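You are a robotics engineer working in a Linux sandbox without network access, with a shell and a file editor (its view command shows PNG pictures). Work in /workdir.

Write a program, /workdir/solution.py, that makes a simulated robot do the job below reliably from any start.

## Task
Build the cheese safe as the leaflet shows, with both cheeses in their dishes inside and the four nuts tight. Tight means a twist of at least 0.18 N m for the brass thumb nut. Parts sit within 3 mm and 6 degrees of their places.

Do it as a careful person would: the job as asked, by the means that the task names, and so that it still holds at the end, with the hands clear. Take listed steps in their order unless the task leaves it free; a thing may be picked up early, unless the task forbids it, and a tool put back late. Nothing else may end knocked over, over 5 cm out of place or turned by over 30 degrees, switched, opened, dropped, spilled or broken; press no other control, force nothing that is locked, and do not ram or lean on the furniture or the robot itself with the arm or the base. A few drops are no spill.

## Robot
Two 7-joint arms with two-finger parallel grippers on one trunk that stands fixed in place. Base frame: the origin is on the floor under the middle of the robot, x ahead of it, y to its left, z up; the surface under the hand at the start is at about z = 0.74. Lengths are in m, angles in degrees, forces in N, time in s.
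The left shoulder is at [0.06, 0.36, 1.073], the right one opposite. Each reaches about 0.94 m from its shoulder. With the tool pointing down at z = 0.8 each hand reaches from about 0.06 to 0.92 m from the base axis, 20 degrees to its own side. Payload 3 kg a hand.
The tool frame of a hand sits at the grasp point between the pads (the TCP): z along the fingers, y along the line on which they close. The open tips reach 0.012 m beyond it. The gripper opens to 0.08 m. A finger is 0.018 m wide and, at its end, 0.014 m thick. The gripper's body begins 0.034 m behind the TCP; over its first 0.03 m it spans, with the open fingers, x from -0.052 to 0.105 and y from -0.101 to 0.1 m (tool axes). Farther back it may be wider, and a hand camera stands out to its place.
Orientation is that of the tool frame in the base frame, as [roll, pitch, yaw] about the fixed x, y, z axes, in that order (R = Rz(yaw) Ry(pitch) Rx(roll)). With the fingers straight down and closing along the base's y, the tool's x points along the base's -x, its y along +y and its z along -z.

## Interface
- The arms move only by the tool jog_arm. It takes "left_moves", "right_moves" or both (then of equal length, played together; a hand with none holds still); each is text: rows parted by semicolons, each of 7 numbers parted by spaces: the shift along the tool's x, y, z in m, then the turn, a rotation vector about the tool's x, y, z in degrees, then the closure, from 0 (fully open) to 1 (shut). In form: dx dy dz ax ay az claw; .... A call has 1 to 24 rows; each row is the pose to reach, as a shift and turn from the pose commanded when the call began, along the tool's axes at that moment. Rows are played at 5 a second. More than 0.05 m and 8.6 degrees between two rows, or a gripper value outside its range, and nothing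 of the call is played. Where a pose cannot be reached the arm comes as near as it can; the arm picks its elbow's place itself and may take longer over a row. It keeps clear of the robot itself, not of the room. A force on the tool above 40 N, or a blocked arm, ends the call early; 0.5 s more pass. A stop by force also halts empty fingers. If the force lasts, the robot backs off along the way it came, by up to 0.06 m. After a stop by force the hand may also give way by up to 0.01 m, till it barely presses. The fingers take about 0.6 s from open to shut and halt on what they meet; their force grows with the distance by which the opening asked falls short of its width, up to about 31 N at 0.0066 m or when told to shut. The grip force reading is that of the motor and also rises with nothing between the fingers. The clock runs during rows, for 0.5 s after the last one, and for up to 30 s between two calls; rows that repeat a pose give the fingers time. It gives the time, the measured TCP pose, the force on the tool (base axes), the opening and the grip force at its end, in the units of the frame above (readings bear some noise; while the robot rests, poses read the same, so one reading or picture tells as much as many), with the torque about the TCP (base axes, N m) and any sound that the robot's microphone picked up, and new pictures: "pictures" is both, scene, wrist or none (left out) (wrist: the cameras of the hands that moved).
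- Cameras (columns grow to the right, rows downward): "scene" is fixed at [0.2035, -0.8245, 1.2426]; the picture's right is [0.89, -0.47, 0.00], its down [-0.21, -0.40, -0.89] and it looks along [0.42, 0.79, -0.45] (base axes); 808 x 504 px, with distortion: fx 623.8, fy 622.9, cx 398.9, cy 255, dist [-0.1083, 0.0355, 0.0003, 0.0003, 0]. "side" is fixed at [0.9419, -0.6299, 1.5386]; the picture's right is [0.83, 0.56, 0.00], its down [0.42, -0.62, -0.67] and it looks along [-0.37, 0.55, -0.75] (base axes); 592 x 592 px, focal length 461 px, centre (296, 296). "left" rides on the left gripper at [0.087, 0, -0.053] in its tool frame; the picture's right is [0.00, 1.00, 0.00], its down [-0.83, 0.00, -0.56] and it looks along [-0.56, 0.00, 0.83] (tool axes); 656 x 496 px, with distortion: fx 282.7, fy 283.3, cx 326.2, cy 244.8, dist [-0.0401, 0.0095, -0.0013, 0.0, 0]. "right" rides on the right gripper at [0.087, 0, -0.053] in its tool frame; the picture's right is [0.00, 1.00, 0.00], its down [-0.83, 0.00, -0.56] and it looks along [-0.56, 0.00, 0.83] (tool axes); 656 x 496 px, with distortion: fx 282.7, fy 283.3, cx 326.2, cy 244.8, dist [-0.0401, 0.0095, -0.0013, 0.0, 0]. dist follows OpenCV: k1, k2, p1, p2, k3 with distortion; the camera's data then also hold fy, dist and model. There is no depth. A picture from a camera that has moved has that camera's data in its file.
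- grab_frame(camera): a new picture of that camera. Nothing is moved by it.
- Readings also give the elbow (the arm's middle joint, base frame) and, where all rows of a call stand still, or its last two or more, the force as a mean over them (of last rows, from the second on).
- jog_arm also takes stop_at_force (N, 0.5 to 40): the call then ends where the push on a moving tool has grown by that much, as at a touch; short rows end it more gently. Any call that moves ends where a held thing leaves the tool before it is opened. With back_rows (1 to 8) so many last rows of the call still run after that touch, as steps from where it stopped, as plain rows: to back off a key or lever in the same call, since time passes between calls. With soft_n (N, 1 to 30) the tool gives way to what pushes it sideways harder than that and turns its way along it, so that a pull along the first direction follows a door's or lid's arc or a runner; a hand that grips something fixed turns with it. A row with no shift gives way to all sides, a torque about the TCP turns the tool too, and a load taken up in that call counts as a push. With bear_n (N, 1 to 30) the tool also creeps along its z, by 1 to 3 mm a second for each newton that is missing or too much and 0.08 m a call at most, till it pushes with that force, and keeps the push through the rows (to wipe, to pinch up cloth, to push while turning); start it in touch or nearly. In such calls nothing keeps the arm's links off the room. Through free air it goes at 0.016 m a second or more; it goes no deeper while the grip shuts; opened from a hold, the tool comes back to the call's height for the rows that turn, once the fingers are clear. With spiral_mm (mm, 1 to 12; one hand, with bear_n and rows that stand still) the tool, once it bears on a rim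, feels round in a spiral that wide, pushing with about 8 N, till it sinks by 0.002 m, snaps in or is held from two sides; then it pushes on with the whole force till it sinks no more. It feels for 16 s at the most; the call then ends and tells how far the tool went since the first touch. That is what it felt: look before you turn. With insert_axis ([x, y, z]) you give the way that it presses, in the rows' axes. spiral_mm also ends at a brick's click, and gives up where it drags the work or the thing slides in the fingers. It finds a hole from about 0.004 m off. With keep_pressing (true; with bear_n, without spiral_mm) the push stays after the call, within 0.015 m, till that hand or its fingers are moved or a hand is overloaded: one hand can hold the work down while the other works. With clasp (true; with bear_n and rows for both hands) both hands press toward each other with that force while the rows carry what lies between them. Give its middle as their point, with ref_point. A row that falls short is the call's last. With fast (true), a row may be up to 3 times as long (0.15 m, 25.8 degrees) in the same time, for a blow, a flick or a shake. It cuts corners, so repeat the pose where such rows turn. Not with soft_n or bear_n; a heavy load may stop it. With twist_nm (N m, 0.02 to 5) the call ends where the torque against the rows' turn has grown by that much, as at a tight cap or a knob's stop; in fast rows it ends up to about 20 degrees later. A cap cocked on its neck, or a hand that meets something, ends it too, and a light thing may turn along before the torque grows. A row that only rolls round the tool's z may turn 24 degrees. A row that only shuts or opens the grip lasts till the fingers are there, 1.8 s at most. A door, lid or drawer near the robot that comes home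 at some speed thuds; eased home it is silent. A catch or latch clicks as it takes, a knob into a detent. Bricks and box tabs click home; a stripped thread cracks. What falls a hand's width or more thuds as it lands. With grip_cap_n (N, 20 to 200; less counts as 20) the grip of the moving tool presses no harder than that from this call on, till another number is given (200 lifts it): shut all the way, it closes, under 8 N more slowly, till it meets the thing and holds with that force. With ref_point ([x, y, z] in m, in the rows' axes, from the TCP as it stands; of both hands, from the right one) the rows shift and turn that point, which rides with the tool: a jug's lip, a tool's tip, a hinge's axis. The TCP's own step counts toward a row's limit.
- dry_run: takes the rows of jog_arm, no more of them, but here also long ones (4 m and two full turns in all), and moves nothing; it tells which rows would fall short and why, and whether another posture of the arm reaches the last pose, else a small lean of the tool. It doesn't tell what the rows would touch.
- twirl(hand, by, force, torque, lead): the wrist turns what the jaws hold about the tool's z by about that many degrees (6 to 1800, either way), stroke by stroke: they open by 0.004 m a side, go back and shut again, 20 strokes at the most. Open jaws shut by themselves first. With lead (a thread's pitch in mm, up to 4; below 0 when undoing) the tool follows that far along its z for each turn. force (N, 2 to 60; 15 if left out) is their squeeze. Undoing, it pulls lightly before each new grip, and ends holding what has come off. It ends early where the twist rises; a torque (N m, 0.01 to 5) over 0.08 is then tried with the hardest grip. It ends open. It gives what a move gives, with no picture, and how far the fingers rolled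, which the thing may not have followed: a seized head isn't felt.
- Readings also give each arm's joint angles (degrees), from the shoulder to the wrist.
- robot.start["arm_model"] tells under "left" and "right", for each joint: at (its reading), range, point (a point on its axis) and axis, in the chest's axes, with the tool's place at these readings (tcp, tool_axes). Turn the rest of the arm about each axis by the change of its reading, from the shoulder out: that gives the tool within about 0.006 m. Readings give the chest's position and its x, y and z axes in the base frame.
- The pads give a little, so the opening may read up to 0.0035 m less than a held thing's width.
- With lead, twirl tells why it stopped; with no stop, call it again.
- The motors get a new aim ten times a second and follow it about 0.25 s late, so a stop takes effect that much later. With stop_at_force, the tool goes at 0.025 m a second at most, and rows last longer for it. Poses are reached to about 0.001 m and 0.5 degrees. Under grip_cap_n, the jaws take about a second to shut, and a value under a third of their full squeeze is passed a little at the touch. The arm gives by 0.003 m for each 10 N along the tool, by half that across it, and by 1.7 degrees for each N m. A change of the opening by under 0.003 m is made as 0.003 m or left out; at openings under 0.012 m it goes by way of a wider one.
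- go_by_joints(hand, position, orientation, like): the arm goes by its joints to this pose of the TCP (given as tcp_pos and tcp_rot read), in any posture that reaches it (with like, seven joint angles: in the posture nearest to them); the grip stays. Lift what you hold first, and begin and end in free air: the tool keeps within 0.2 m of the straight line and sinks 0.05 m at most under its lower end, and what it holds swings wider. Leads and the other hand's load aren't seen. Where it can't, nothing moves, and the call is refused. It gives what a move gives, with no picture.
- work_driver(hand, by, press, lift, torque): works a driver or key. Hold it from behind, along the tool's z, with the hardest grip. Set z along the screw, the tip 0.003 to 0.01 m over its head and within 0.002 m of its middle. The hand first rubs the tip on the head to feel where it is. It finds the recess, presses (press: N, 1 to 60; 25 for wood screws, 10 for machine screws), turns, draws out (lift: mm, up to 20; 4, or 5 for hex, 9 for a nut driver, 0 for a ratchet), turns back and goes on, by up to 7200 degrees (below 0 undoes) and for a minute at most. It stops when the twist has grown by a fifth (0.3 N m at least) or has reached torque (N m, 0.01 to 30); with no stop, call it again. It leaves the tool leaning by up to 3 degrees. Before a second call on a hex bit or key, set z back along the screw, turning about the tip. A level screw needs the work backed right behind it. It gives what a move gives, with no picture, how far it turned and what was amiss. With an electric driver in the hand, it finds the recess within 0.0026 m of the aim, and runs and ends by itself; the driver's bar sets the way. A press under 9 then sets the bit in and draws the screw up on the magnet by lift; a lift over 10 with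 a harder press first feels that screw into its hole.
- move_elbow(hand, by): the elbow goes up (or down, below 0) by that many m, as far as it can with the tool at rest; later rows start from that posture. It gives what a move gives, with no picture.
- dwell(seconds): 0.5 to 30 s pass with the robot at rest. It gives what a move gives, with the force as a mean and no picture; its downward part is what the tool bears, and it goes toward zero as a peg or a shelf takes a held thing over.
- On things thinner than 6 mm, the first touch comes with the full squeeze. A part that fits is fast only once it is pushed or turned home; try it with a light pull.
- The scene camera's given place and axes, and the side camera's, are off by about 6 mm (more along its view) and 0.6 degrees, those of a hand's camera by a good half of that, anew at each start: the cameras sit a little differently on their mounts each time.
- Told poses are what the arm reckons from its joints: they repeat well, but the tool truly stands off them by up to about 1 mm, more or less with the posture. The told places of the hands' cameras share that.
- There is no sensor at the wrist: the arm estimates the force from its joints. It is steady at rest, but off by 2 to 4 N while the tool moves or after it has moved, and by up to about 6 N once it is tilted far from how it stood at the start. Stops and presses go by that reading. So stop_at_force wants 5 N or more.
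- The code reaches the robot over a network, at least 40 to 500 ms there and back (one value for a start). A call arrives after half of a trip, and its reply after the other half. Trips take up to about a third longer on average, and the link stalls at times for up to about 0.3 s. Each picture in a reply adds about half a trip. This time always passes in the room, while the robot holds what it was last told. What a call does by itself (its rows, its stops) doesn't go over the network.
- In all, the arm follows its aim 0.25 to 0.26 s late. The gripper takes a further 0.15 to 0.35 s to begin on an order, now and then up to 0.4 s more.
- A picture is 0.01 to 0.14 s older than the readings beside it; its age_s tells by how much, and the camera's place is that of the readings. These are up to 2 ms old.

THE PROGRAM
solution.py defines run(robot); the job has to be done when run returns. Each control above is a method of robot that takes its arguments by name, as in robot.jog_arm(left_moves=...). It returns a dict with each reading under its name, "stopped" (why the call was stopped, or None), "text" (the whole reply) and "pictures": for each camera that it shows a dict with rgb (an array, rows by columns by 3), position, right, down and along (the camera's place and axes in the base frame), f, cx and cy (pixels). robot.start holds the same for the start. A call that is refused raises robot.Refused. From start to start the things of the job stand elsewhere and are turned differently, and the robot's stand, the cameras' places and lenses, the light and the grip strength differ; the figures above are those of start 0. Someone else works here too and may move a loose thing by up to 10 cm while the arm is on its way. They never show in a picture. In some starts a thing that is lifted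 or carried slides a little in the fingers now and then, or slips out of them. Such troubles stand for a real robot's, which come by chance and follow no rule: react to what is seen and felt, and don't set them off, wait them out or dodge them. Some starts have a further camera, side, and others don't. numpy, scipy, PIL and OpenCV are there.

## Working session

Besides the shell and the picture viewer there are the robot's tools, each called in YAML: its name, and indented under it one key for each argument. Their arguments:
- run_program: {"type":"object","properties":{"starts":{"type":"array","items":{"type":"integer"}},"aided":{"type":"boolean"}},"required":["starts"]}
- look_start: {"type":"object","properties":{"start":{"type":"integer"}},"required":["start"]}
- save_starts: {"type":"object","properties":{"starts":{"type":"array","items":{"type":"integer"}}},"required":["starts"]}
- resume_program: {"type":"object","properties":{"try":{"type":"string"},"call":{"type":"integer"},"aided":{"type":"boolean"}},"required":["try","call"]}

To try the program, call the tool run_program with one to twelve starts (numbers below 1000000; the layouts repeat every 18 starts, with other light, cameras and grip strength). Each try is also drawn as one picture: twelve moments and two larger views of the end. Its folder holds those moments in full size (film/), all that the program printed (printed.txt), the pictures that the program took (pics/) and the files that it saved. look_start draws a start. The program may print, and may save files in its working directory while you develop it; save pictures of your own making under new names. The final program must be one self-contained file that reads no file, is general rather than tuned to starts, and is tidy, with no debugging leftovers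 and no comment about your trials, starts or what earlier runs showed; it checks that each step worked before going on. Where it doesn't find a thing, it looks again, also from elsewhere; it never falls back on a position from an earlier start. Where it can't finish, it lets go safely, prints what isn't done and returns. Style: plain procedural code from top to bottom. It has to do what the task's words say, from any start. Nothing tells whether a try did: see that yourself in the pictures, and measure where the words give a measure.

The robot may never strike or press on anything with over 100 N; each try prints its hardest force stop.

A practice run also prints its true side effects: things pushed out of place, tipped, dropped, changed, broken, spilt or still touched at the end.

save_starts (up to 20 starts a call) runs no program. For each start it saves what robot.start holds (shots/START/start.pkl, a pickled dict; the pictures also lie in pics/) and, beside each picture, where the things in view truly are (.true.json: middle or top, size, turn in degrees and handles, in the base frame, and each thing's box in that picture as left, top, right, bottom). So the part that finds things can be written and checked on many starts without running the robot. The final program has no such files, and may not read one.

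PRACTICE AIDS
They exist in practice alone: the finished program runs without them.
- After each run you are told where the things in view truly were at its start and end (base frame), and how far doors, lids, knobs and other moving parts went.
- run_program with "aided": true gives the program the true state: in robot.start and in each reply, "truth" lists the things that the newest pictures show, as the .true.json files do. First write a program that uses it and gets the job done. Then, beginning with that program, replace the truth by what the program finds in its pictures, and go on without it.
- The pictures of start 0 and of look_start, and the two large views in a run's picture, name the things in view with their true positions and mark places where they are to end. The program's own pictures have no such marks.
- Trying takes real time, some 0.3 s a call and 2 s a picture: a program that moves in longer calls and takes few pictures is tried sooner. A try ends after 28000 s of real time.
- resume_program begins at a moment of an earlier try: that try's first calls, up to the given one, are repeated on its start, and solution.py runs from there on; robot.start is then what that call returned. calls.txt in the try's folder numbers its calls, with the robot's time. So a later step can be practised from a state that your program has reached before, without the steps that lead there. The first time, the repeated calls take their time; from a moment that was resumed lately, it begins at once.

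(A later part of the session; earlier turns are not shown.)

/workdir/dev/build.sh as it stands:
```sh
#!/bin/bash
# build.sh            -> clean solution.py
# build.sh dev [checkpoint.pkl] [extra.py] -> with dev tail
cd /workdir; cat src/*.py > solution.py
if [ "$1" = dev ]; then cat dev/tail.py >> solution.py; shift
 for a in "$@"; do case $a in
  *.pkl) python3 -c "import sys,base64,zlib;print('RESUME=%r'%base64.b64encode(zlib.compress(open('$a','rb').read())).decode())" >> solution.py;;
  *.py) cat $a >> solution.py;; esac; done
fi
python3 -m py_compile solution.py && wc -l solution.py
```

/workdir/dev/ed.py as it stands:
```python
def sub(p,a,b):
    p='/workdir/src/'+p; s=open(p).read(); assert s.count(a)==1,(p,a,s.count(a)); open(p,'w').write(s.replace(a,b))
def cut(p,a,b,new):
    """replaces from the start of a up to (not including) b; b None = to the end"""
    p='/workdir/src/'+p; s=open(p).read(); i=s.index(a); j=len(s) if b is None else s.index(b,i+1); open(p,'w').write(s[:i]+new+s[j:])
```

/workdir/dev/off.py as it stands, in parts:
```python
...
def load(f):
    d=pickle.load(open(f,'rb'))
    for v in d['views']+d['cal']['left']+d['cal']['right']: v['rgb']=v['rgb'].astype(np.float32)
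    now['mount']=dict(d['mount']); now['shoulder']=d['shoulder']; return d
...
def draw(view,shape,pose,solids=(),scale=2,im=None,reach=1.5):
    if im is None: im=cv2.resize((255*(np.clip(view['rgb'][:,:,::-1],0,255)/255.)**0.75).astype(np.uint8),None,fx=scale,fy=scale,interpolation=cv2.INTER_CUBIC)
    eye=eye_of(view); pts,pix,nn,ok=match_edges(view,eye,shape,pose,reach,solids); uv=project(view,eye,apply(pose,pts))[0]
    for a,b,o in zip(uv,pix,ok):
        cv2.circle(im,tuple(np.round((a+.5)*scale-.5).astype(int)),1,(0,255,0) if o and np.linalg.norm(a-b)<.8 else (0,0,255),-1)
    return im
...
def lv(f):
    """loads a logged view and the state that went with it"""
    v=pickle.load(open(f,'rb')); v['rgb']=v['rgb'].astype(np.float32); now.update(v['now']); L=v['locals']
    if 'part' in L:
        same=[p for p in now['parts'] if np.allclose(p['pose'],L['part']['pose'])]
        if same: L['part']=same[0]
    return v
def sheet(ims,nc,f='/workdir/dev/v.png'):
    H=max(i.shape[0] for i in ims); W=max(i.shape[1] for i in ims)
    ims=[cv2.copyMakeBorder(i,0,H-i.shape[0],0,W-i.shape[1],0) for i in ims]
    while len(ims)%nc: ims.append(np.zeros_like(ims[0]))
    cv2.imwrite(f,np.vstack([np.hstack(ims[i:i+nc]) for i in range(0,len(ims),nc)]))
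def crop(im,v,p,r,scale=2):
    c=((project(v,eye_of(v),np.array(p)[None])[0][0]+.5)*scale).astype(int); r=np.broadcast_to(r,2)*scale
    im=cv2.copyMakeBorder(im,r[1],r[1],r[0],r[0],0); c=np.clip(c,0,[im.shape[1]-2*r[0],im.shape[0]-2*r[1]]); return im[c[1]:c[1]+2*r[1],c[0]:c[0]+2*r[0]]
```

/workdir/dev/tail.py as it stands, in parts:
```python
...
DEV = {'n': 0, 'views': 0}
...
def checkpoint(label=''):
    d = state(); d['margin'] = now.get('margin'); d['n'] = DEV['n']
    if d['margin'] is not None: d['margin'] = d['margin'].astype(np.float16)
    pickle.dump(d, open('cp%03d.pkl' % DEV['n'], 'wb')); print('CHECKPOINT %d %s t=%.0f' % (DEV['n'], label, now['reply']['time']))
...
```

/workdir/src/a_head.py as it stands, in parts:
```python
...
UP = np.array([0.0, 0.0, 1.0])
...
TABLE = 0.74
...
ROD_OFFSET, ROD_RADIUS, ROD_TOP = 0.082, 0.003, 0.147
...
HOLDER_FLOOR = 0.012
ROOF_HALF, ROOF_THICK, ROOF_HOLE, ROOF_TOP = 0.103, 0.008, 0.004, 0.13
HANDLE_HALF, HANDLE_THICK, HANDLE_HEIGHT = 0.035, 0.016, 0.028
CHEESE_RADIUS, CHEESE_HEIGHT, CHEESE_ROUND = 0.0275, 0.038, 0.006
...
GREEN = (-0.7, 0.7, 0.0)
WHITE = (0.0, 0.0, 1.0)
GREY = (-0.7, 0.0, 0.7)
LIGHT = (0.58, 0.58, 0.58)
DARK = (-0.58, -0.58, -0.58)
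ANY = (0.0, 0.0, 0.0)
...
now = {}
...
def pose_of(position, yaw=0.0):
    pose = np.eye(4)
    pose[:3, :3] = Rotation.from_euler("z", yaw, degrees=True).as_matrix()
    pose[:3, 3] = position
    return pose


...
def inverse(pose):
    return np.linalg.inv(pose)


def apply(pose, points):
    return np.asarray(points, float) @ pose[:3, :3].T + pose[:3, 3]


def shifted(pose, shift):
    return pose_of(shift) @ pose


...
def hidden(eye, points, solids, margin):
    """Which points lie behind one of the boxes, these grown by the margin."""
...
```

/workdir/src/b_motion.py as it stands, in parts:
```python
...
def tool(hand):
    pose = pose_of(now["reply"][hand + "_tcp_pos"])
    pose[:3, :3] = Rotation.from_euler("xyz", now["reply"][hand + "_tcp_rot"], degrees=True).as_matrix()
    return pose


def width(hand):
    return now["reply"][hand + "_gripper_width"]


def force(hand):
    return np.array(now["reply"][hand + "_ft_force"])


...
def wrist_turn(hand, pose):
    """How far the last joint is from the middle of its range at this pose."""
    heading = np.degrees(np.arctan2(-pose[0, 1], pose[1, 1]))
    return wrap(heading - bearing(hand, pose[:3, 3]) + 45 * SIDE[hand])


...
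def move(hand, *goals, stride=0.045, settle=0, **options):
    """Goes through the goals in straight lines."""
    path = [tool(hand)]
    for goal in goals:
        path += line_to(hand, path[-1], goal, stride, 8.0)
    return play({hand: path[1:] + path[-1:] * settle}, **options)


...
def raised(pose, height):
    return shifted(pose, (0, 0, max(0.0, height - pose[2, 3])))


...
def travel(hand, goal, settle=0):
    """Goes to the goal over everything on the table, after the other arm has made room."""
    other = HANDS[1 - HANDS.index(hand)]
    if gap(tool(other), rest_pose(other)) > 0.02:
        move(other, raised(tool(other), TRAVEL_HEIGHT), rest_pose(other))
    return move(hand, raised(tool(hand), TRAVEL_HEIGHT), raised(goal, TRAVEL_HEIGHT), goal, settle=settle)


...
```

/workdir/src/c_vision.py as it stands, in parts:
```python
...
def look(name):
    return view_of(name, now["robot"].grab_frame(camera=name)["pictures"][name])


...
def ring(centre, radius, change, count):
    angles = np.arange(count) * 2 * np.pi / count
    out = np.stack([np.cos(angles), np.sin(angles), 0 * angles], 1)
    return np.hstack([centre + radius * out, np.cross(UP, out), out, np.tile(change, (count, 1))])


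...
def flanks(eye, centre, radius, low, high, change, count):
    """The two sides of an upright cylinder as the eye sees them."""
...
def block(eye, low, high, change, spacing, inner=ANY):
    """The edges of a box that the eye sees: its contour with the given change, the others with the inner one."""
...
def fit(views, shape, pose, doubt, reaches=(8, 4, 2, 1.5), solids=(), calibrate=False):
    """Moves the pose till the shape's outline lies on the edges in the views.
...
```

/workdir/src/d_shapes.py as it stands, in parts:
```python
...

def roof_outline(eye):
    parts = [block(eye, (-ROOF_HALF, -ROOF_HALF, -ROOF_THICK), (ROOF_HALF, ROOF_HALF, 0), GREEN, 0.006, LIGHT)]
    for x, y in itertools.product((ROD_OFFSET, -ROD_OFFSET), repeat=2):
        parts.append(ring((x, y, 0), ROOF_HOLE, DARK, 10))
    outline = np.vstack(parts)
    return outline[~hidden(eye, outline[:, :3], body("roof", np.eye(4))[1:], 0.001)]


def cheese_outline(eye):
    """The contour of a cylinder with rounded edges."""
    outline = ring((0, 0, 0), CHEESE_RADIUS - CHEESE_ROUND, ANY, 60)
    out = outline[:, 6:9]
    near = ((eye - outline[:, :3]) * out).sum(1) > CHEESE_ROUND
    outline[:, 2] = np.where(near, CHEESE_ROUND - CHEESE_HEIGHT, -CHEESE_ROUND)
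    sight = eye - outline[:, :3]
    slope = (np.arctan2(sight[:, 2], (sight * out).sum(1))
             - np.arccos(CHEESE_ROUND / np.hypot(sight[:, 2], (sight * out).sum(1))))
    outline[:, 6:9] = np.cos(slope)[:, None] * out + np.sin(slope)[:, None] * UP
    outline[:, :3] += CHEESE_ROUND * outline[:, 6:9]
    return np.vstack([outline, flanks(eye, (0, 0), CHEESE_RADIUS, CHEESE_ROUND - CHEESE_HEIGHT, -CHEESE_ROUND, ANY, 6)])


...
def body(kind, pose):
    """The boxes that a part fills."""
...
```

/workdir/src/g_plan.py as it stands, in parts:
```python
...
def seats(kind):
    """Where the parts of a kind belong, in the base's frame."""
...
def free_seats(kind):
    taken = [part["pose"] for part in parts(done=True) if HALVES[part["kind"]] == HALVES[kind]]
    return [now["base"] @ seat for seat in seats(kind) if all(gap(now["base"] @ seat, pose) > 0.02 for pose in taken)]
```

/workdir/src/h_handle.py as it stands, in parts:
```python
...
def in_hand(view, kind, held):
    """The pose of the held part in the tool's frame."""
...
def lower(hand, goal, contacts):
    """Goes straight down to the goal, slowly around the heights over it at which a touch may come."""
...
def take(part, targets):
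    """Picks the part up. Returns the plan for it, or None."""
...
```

```bash
cd /workdir && python3 - <<'E'
exec(open('/workdir/dev/ed.py').read())
sub('a_head.py','ROOF_HALF, ROOF_THICK, ROOF_HOLE, ROOF_TOP = 0.103, 0.008, 0.004, 0.13','ROOF_HALF, ROOF_THICK, ROOF_HOLE, ROOF_TOP = 0.103, 0.011, 0.004, 0.133')
sub('a_head.py','HANDLE_HALF, HANDLE_THICK, HANDLE_HEIGHT = 0.035, 0.016, 0.028','HANDLE_HALF, HANDLE_THICK, HANDLE_HEIGHT = 0.035, 0.016, 0.025')
sub('a_head.py','WHITE = (0.0','NOT_GREEN = (0.7, -0.7, 0.0)\nWHITE = (0.0')
cut('d_shapes.py','def roof_outline','def cheese_outline','''def roof_outline(eye):
    parts = [block(eye, (-ROOF_HALF, -ROOF_HALF, -ROOF_THICK), (ROOF_HALF, ROOF_HALF, 0), GREEN, 0.006, LIGHT)]
    for x, y in itertools.product((ROD_OFFSET, -ROD_OFFSET), repeat=2):
        parts.append(ring((x, y, 0), ROOF_HOLE, DARK, 10))
    outline = np.vstack(parts)
    half = np.array([HANDLE_HALF - 0.0015, HANDLE_THICK / 2 - 0.0003, 0])
    handle = block(eye, -half, half + HANDLE_HEIGHT * UP, NOT_GREEN, 0.003)
    return np.vstack([outline[~hidden(eye, outline[:, :3], body("roof", np.eye(4))[1:], 0.001)],
                      handle[handle[:, 9:].any(1)]])


''')
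E
cat > dev/e2.py <<'E'
def tips(eye):
    return np.vstack([flanks(eye,(x,y),ROD_RADIUS,ROD_TOP-0.013,ROD_TOP-0.002,NOT_GREEN,10) for x in (-.082,.082) for y in(-.082,.082)])
def rep(r,h):
    now['reply']=r; print(r['text'].replace('\n',' | ')[:60+r['text'].find('time:')][-700:] if not r['text'].startswith('time') else '', 'pos',tool(h)[:3,3]*1e3,'turn',round(wrist_turn(h,tool(h))),'w',width(h),'F',force(h),'T',r[h+'_torque'],'t',r['time'])
def resumed(robot):
    roof=parts('roof')[0]; roof['pose']=shifted(roof['pose'],(0,0,.003))
    part=parts('nut')[0]; plan=take(part,free_seats('nut')); hand=plan['hand']; held=plan['held']
    seat=inverse(now['base'])@plan['target']; goal=plan['target']@inverse(held)
    travel(hand,raised(goal,TABLE+ROD_TOP+.05),settle=1); view=look(hand)
    held,q=in_hand(view,'nut',held)
    r,q=fit([view],roof_outline,roof['pose'],(.003,.003,.001,0,0,1))
    b,q=fit([view],tips,r@inverse(seats('roof')[0]),(.001,.001,0,0,0,0),(4,2,1.5))
    print('base',b[:3,3]*1e3,now['base'][:3,3]*1e3)
    goal=b@seat@inverse(held); top=shifted(goal,(0,0,ROD_TOP-ROOF_TOP))
    move(hand,shifted(top,(0,0,.008)),settle=2); print((tool(hand)-top)[:3,3]*1e3,force(hand))
    look(hand)
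    lower(hand,shifted(top,(0,0,-.012)),(0.012,0.004)); print('after lower',(tool(hand)-top)[:3,3]*1e3,force(hand))
    look(hand); checkpoint()
    for i in range(3):
        rep(robot.twirl(hand=hand,by=360,lead=1.0,torque=0.25),hand); look(hand); print([t['centre']+[t['yaw'],t['tilt']] for t in DEV.get('truth',[]) if 'nut' in t['name']])
E
dev/build.sh dev runs/009_start8/cp213.pkl dev/e2.py
```

```text
1215 solution.py
```

resume_program:
  try: "runs/009_start8"
  call: 213
  aided: true

```text
start 8: the program ran to its end; ended at 478 s after 19 calls; force stops 1, the hardest at 57 N; side effects: none; picture: runs/010_start8/film.png
truly, at the start (base frame, m): cheese safe base middle [0.411, 0.037, 0.813], turned 110.0 degrees; corner post middle [0.442, 0.409, 0.802], turned -90.0 degrees; corner post middle [0.442, 0.351, 0.802], turned -90.0 degrees; corner post middle [0.441, 0.293, 0.802], turned 0.0 degrees; corner post middle [0.441, 0.235, 0.802], turned 90.0 degrees; gauze panel middle [0.633, 0.308, 0.798], turned -118.0 degrees; gauze panel middle [0.676, 0.286, 0.798], turned -118.0 degrees; gauze panel middle [0.718, 0.264, 0.798], turned -118.0 degrees; back board middle [0.761, 0.242, 0.798], turned -118.0 degrees; small cured cheese middle [0.684, 0.071, 0.759], turned -109.0 degrees; small cured cheese middle [0.467, -0.361, 0.759], turned 70.0 degrees; cheese safe roof middle [0.659, -0.282, 0.758], turned -100.0 degrees; brass thumb nut middle [0.64, -0.449, 0.748], turned 22.0 degrees; brass thumb nut middle [0.358, -0.157, 0.748], turned -41.0 degrees; brass thumb nut middle [0.728, -0.126, 0.748], turned -31.0 degrees; brass thumb nut middle [0.635, -0.027, 0.748], turned -93.0 degrees
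truly, at the end (base frame, m): cheese safe base middle [0.411, 0.036, 0.813], turned 111.0 degrees; corner post middle [0.306, 0.084, 0.812], turned -69.0 degrees; corner post middle [0.459, 0.142, 0.812], turned -164.0 degrees; corner post middle [0.364, -0.07, 0.812], turned 21.0 degrees; corner post middle [0.518, -0.011, 0.812], turned 111.0 degrees; gauze panel middle [0.335, 0.007, 0.814], turned -69.0 degrees; gauze panel middle [0.441, -0.04, 0.814], turned -159.0 degrees; gauze panel middle [0.382, 0.113, 0.814], turned -159.0 degrees; back board middle [0.506, 0.073, 0.769], turned -8.0 degrees; small cured cheese middle [0.399, 0.066, 0.783], turned -119.0 degrees; small cured cheese middle [0.423, 0.004, 0.783], turned 121.0 degrees; cheese safe roof middle [0.412, 0.036, 0.88], turned -69.0 degrees; brass thumb nut middle [0.64, -0.449, 0.748], turned 22.0 degrees; brass thumb nut middle [0.364, -0.07, 0.884], turned -1.0 degrees; brass thumb nut middle [0.728, -0.126, 0.748], turned -31.0 degrees; brass thumb nut middle [0.635, -0.027, 0.748], turned -93.0 degrees
CHECKPOINT 213 take nut t=380
   [215] fit standing/nut_outline share 0.69 d [0.04 0.23 0.  ] rot [0. 0. 0.]
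width 0.0258 0.0266 [-1.2 -0.2  2.1]
  plan right 60 0 3.1
   [222] fit in_hand/outline share 0.62 d [ 0.23 -0.15 -0.39] rot [-0.  -0.1  0. ]
   [222] fit resumed/roof_outline share 0.59 d [-1.3  -0.41 -1.01] rot [0.   0.   0.15]
   [222] fit resumed/tips share 0.50 d [ 0.35 -0.89  0.  ] rot [ 0.  0. -0.]
base [413.55  37.13 740.02] [412.    37.56 741.03]
[-0.25  0.13  7.47] [0.3 1.3 1.2]
   [225] jog_arm STOPPED: stopped in row 5 (right hand): the force on the tool changed by as much as was asked; the commanded pose now lies on the row's line, as far along as the tool got
after lower [0.35 0.03 0.57] [1.  0.4 3.6]
CHECKPOINT 226  t=399
   [227] twirl {'hand': 'right', 'by': 360, 'lead': 1.0, 'torque': 0.25}: time: 418.9
 pos [364.9 -69.4 902.1] turn -158 w 0.0412 F [1.  2.5 1.3] T [-0.18, 0.05, 0.15] t 418.9
[[0.64, -0.449, 0.748, 22.0, 0], [0.364, -0.069, 0.886, 14.0, 0], [0.728, -0.126, 0.748, -31.0, 0], [0.635, -0.027, 0.748, -93.0, 0]]
   [229] twirl {'hand': 'right', 'by': 360, 'lead': 1.0, 'torque': 0.25}: time: 448.2
 pos [365.2 -70.5 901.1] turn -158 w 0.0407 F [-0.4  0.2  0.4] T [-0.05, -0.22, 0.19] t 448.2
[[0.64, -0.449, 0.748, 22.0, 0], [0.364, -0.069, 0.885, 13.0, 0], [0.728, -0.126, 0.748, -31.0, 0], [0.635, -0.027, 0.748, -93.0, 0]]
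   [231] twirl {'hand': 'right', 'by': 360, 'lead': 1.0, 'torque': 0.25}: time: 477.4
 pos [364.8 -69.8 900. ] turn -158 w 0.0405 F [0.7 0.  1.7] T [0.17, -0.09, 0.16] t 477.4
[[0.64, -0.449, 0.748, 22.0, 0], [0.364, -0.07, 0.884, -1.0, 0], [0.728, -0.126, 0.748, -31.0, 0], [0.635, -0.027, 0.748, -93.0, 0]]
END t=477 calls 232 views 7
```

```bash
cd /workdir && cat > dev/x5.py <<'E'
exec(open('/workdir/dev/off.py').read())
def tips(eye):
    return np.vstack([flanks(eye,(x,y),ROD_RADIUS,ROD_TOP-0.013,ROD_TOP-0.002,NOT_GREEN,10) for x in (-.082,.082) for y in(-.082,.082)])
ims=[]
v=lv('runs/010_start8/v222.pkl'); r,q=fit([v],roof_outline,parts('roof')[0]['pose'],(.003,.003,.001,0,0,1))
im=draw(v,roof_outline,r,(),2); im=draw(v,tips,r@inverse(seats('roof')[0]),(),2,im); h,q=in_hand(v,'nut',v['locals']['held']); im=draw(v,nut_outline,v['tool']@h,(),2,im)
o=[]
for n in (226,228):
    v=lv('runs/010_start8/v%d.pkl'%n); o.append(crop(draw(v,lambda e:ring((0,0,0),.0133,ANY,12),v['tool'],(),2),v,v['tool'][:3,3],(130,124),2))
cv2.imwrite('dev/v.png',np.hstack([im,np.vstack(o)]))
E
python3 dev/x5.py
```

```text
(no output)
```

View /workdir/dev/v.png

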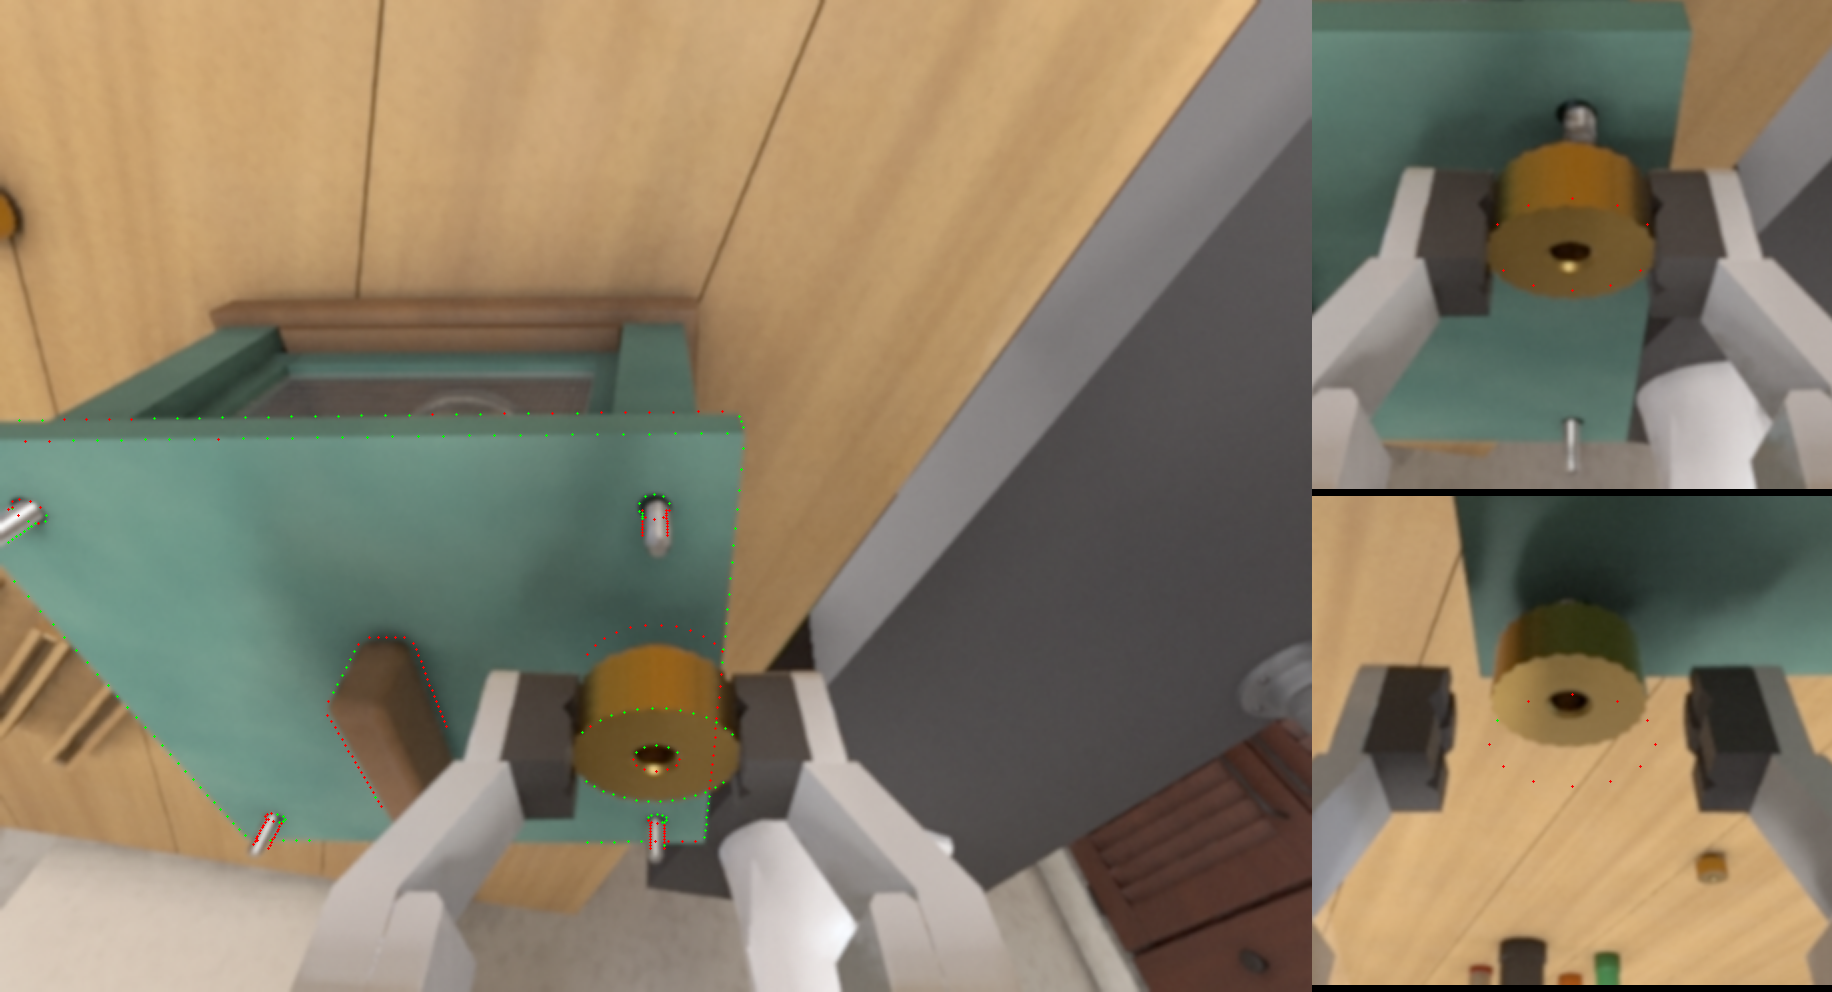

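```bash
cd /workdir && cat > dev/x5.py <<'E'
exec(open('/workdir/dev/off.py').read())
def tips(eye):
    return np.vstack([flanks(eye,(x,y),ROD_RADIUS,ROD_TOP-0.013,ROD_TOP-0.002,NOT_GREEN,5) for x in (-.082,.082) for y in(-.082,.082)]+[ring((x,y,ROD_TOP),.002,ANY,6) for x in (-.082,.082) for y in(-.082,.082)])
ims=[]
v=lv('runs/009_start8/v213.pkl'); 
r,q=fit([v],roof_outline,pose_of((.412,.037,.873),-69),(.003,.003,.003,0,0,1)); print(r[:3,3],q)
b=r@inverse(seats('roof')[0]); im=draw(v,roof_outline,r,(),8); im=draw(v,tips,b,(),8,im)
for x in(-.082,.082):
    for y in(-.082,.082): ims.append(crop(im,v,apply(b,(x,y,.14)),(22,22),8))
def big(f,c,s=8):
    im=pickle.load(open(f,'rb'))['rgb'][:,:,::-1].astype(np.float32); im=im[c[1]-22:c[1]+22,c[0]-22:c[0]+22][::-1,::-1]; return cv2.resize((255*(np.clip(im,0,255)/255)**.7).astype(np.uint8),None,fx=s,fy=s,interpolation=cv2.INTER_CUBIC)
ims+=[big('runs/003_start0/leaf3.pkl',(613,99)),big('runs/010_start8/v228.pkl',(526,186+248-62))]
ims+=[big('runs/009_start11/v198.pkl',(303,435)),big('runs/009_start11/v198.pkl',(268,455))]
sheet(ims,4)
E
python3 dev/x5.py
```

```text
[0.4124 0.037  0.8727] 0.8739837398373984
```

View /workdir/dev/v.png

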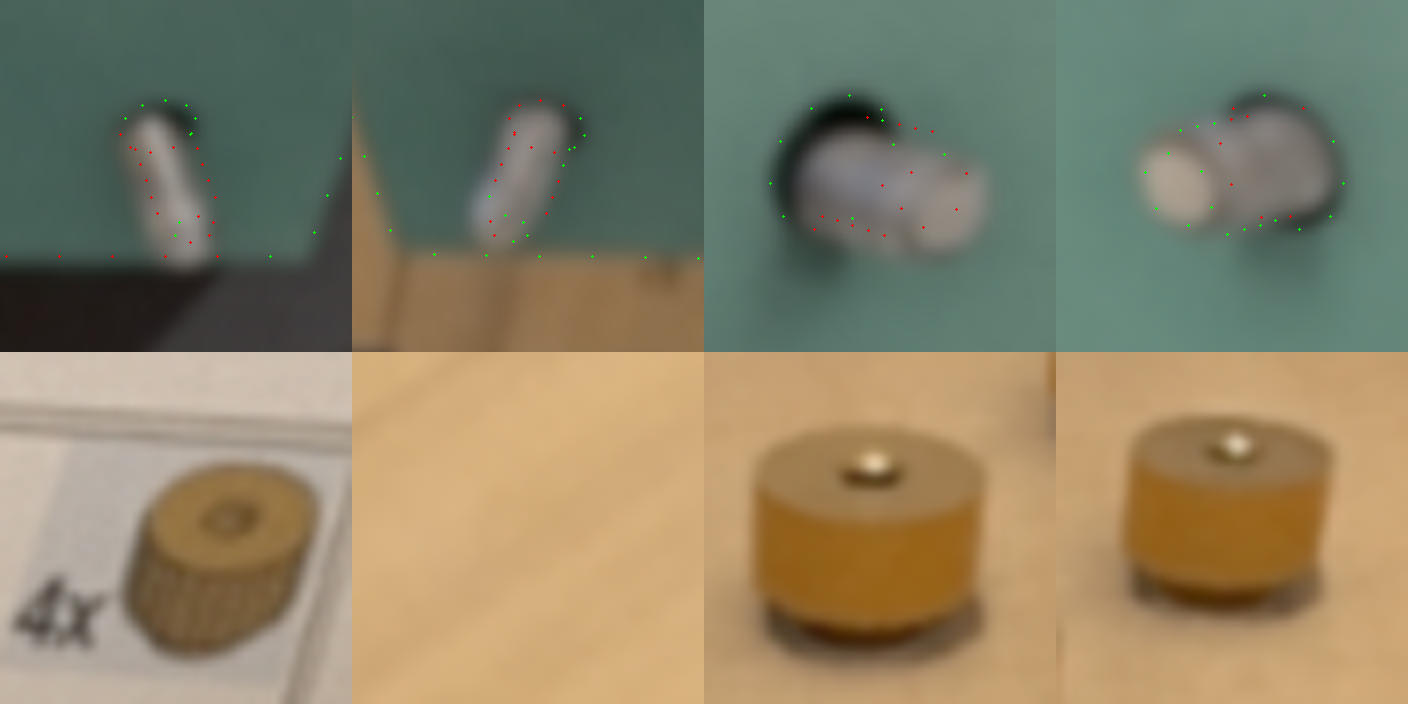

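```bash
cd /workdir && ls && wc -l src/*.py dev/*.py && cat dev/build.sh && cat src/a_head.py src/b_motion.py
```

```text
__pycache__
dev
pics
runs
shots
solution.py
src
start0
  137 src/a_head.py
  126 src/b_motion.py
  210 src/c_vision.py
   95 src/d_shapes.py
  190 src/e_search.py
  112 src/f_survey.py
  101 src/g_plan.py
  152 src/h_handle.py
   14 src/z_run.py
   32 dev/bundle.py
   30 dev/common.py
    8 dev/e1.py
   20 dev/e2.py
    5 dev/ed.py
   13 dev/fake.py
   76 dev/geom.py
   33 dev/lib0.py
   36 dev/off.py
   15 dev/show.py
   26 dev/t_survey.py
   10 dev/tab.py
   57 dev/tail.py
   16 dev/x1.py
   19 dev/x2.py
   17 dev/x3.py
    9 dev/x4.py
   14 dev/x5.py
 1573 total
#!/bin/bash
# build.sh            -> clean solution.py
# build.sh dev [checkpoint.pkl] [extra.py] -> with dev tail
cd /workdir; cat src/*.py > solution.py
if [ "$1" = dev ]; then cat dev/tail.py >> solution.py; shift
 for a in "$@"; do case $a in
  *.pkl) python3 -c "import sys,base64,zlib;print('RESUME=%r'%base64.b64encode(zlib.compress(open('$a','rb').read())).decode())" >> solution.py;;
  *.py) cat $a >> solution.py;; esac; done
fi
python3 -m py_compile solution.py && wc -l solution.py
"""Builds the cheese safe: cheeses, corner posts, back board, gauze panels, roof and thumb nuts."""
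import itertools

import cv2
import numpy as np
from scipy import ndimage
from scipy.spatial.transform import Rotation

HANDS = ("left", "right")
SIDE = {"left": 1, "right": -1}
UP = np.array([0.0, 0.0, 1.0])

# Sizes of the kit (m). Heights of the safe count from the table.
TABLE = 0.74
PLATE_HALF, PLATE_TOP, SILL_TOP = 0.1, 0.022, 0.028
DISH_RADIUS, DISH_FLOOR, DISH_RIM = 0.033, 0.024, 0.0315
ROD_OFFSET, ROD_RADIUS, ROD_TOP = 0.082, 0.003, 0.147
POST_HALF, POST_LENGTH, POST_PITCH = 0.012, 0.1, 0.058
PANEL_HALF, PANEL_THICK, PANEL_HEIGHT, PANEL_PITCH = 0.0743, 0.006, 0.093, 0.048
HOLDER_FLOOR = 0.012
ROOF_HALF, ROOF_THICK, ROOF_HOLE, ROOF_TOP = 0.103, 0.011, 0.004, 0.133
HANDLE_HALF, HANDLE_THICK, HANDLE_HEIGHT = 0.035, 0.016, 0.025
CHEESE_RADIUS, CHEESE_HEIGHT, CHEESE_ROUND = 0.0275, 0.038, 0.006
LEAFLET_HALF, LEAFLET_HEIGHT, LEAFLET_LEAN = 0.21, 0.3, 30
NUT_RADIUS, NUT_HOLE, NUT_HEIGHT = 0.0133, 0.0037, 0.016

# The arm.
UPPER_ARM, FOREARM, WRIST_OFFSET, WRIST_TO_TCP = 0.3266, 0.3928, 0.088, 0.207
OPEN = 0.08
TRAVEL_HEIGHT = TABLE + 0.28

# How the colour changes from outside an outline to inside it (red, green, blue).
GREEN = (-0.7, 0.7, 0.0)
NOT_GREEN = (0.7, -0.7, 0.0)
WHITE = (0.0, 0.0, 1.0)
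GREY = (-0.7, 0.0, 0.7)
LIGHT = (0.58, 0.58, 0.58)
DARK = (-0.58, -0.58, -0.58)
ANY = (0.0, 0.0, 0.0)
# Pictures are balanced so that the table top has this colour.
WOOD = np.array([1.0, 0.74, 0.46])

# What the program knows: the robot, its last reply, the hands' state and the things found.
now = {}


# ---------------------------------------------------------------- poses (4 x 4 matrices) and boxes

def pose_of(position, yaw=0.0):
    pose = np.eye(4)
    pose[:3, :3] = Rotation.from_euler("z", yaw, degrees=True).as_matrix()
    pose[:3, 3] = position
    return pose


def nudge(step):
    """The pose made of a shift (m) and a rotation vector (radians)."""
    pose = np.eye(4)
    pose[:3, :3] = Rotation.from_rotvec(step[3:]).as_matrix()
    pose[:3, 3] = step[:3]
    return pose


def inverse(pose):
    return np.linalg.inv(pose)


def apply(pose, points):
    return np.asarray(points, float) @ pose[:3, :3].T + pose[:3, 3]


def shifted(pose, shift):
    return pose_of(shift) @ pose


def yaw_of(pose):
    return np.degrees(np.arctan2(pose[1, 0], pose[0, 0]))


def lean_of(pose):
    return np.degrees(np.arccos(min(1.0, abs(pose[2, 2]))))


def gap(a, b):
    """The level distance between two poses."""
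    return np.linalg.norm(a[:2, 3] - b[:2, 3])


def wrap(angle, period=360.0):
    return (angle + period / 2) % period - period / 2


def unit(vectors):
    return vectors / np.maximum(np.linalg.norm(vectors, axis=-1, keepdims=True), 1e-12)


def tool_pose(position, yaw, tilt=0.0, lean=0.0):
    """Fingers down. At yaw 0 the camera is on the robot's side and a tilt points the fingers ahead."""
    turn = Rotation.from_euler("ZYX", [yaw, -tilt, lean], degrees=True).as_matrix()
    pose = pose_of(position)
    pose[:3, :3] = turn @ np.diag([-1.0, 1.0, -1.0])
    return pose


def box(pose, low, high):
    low, high = np.array(low, float), np.array(high, float)
    return pose @ pose_of((low + high) / 2), (high - low) / 2


def box_distance(solid, points):
    outside = np.abs(apply(inverse(solid[0]), points)) - solid[1]
    return np.linalg.norm(np.maximum(outside, 0), axis=-1) + np.minimum(outside.max(axis=-1), 0)


def floor_distance(solids, points):
    """The level distance from points to the nearest of some upright boxes."""
    distance = np.full(points.shape[:-1], 9.0)
    for frame, half in solids:
        if lean_of(frame) < 10:
            distance = np.minimum(distance, box_distance((frame, half + UP), points))
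    return distance


def hidden(eye, points, solids, margin):
    """Which points lie behind one of the boxes, these grown by the margin."""
    blocked = np.zeros(points.shape[:-1], bool)
    for frame, half in solids:
        back = inverse(frame)
        start = apply(back, eye)
        rays = apply(back, points) - start
        rays[np.abs(rays) < 1e-9] = 1e-9
        first, second = (-half - margin - start) / rays, (half + margin - start) / rays
        enter, leave = np.minimum(first, second).max(axis=-1), np.maximum(first, second).min(axis=-1)
        blocked |= (enter < leave) & (enter < 1) & (leave > 0)
    return blocked


# ---------------------------------------------------------------- moving the arms

def tool(hand):
    pose = pose_of(now["reply"][hand + "_tcp_pos"])
    pose[:3, :3] = Rotation.from_euler("xyz", now["reply"][hand + "_tcp_rot"], degrees=True).as_matrix()
    return pose


def width(hand):
    return now["reply"][hand + "_gripper_width"]


def force(hand):
    return np.array(now["reply"][hand + "_ft_force"])


def bearing(hand, position):
    """The direction in which a point lies from the shoulder."""
    way = position[:2] - now["shoulder"][hand][:2]
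    return np.degrees(np.arctan2(way[1], way[0]))


def wrist_turn(hand, pose):
    """How far the last joint is from the middle of its range at this pose."""
    heading = np.degrees(np.arctan2(-pose[0, 1], pose[1, 1]))
    return wrap(heading - bearing(hand, pose[:3, 3]) + 45 * SIDE[hand])


def line_to(hand, start, goal, stride, turn):
    """Poses along a straight line. The wrist turns the way that its range allows."""
    swing = (wrist_turn(hand, goal) - wrist_turn(hand, start)
             + wrap(bearing(hand, goal[:3, 3]) - bearing(hand, start[:3, 3])))
    rest = Rotation.from_matrix(start[:3, :3].T @ pose_of((0, 0, 0), -swing)[:3, :3] @ goal[:3, :3]).as_rotvec()
    shift = goal[:3, 3] - start[:3, 3]
    count = int(np.ceil(max(np.linalg.norm(shift) / stride, np.hypot(swing, np.degrees(np.linalg.norm(rest))) / turn,
                            1e-6)))
    poses = []
    for share in np.arange(1, count + 1) / count:
        pose = pose_of(start[:3, 3] + share * shift, share * swing)
        pose[:3, :3] = pose[:3, :3] @ start[:3, :3] @ Rotation.from_rotvec(share * rest).as_matrix()
        poses.append(pose)
    return poses


def rows_text(hand, start, poses):
    rows = []
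    for pose in poses:
        step = inverse(start) @ pose
        turn = Rotation.from_matrix(step[:3, :3]).as_rotvec(degrees=True)
        rows.append(" ".join("%.5f" % value for value in (*step[:3, 3], *turn, 1 - now["opening"][hand] / OPEN)))
    return ";".join(rows)


def play(paths, **options):
    """Plays a list of poses for each hand given. Returns False if the robot stopped early."""
    count = max(len(path) for path in paths.values())
    paths = {hand: path + path[-1:] * (count - len(path)) for hand, path in paths.items()}
    starts = {hand: tool(hand) for hand in paths}
    for first in range(0, count, 20):
        rows = {hand + "_moves": rows_text(hand, starts[hand], path[first:first + 20]) for hand, path in paths.items()}
        now["reply"] = now["robot"].jog_arm(**rows, **options)
        if now["reply"]["stopped"]:
            return False
        starts = {hand: path[min(first + 20, count) - 1] for hand, path in paths.items()}
    return True


def move(hand, *goals, stride=0.045, settle=0, **options):
    """Goes through the goals in straight lines."""
    path = [tool(hand)]
    for goal in goals:
        path += line_to(hand, path[-1], goal, stride, 8.0)
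    return play({hand: path[1:] + path[-1:] * settle}, **options)


def move_both(goals, settle=0):
    paths = {hand: line_to(hand, tool(hand), goal, 0.045, 8.0) for hand, goal in goals.items()}
    return play({hand: path + path[-1:] * settle for hand, path in paths.items()})


def set_fingers(hand, opening, **options):
    now["opening"][hand] = opening
    return play({hand: [tool(hand)] * 3}, **options)


def raised(pose, height):
    return shifted(pose, (0, 0, max(0.0, height - pose[2, 3])))


def rest_pose(hand):
    return tool_pose((0.36, 0.38 * SIDE[hand], TABLE + 0.39), 0)


def travel(hand, goal, settle=0):
    """Goes to the goal over everything on the table, after the other arm has made room."""
    other = HANDS[1 - HANDS.index(hand)]
    if gap(tool(other), rest_pose(other)) > 0.02:
        move(other, raised(tool(other), TRAVEL_HEIGHT), rest_pose(other))
    return move(hand, raised(tool(hand), TRAVEL_HEIGHT), raised(goal, TRAVEL_HEIGHT), goal, settle=settle)


def arm_joints(hand, pose):
    """Wrist and elbow for a pose of the tool, and by how much the arm could stretch further."""
    shoulder, axis = now["shoulder"][hand], pose[:3, 2]
    flange = pose[:3, 3] - WRIST_TO_TCP * axis
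    inward = unit((shoulder - flange) - (shoulder - flange) @ axis * axis)
    wrist = flange + WRIST_OFFSET * inward
    span = np.linalg.norm(wrist - shoulder)
    along = (wrist - shoulder) / span
    run = (UPPER_ARM ** 2 - FOREARM ** 2 + span ** 2) / (2 * span)
    elbow = shoulder + run * along + np.sqrt(max(0.0, UPPER_ARM ** 2 - run ** 2)) * unit(UP - along[2] * along)
    return wrist, elbow, UPPER_ARM + FOREARM - span


def spare_reach(hand, pose):
    return arm_joints(hand, pose)[2]


def within_reach(hand, pose, spare=0.01):
    """The pose, drawn toward the shoulder if need be."""
    for _ in range(4):
        lack = max(0.0, spare - spare_reach(hand, pose))
        pose = shifted(pose, lack * unit((now["shoulder"][hand] - pose[:3, 3]) * (1, 1, 0)))
    return pose
```

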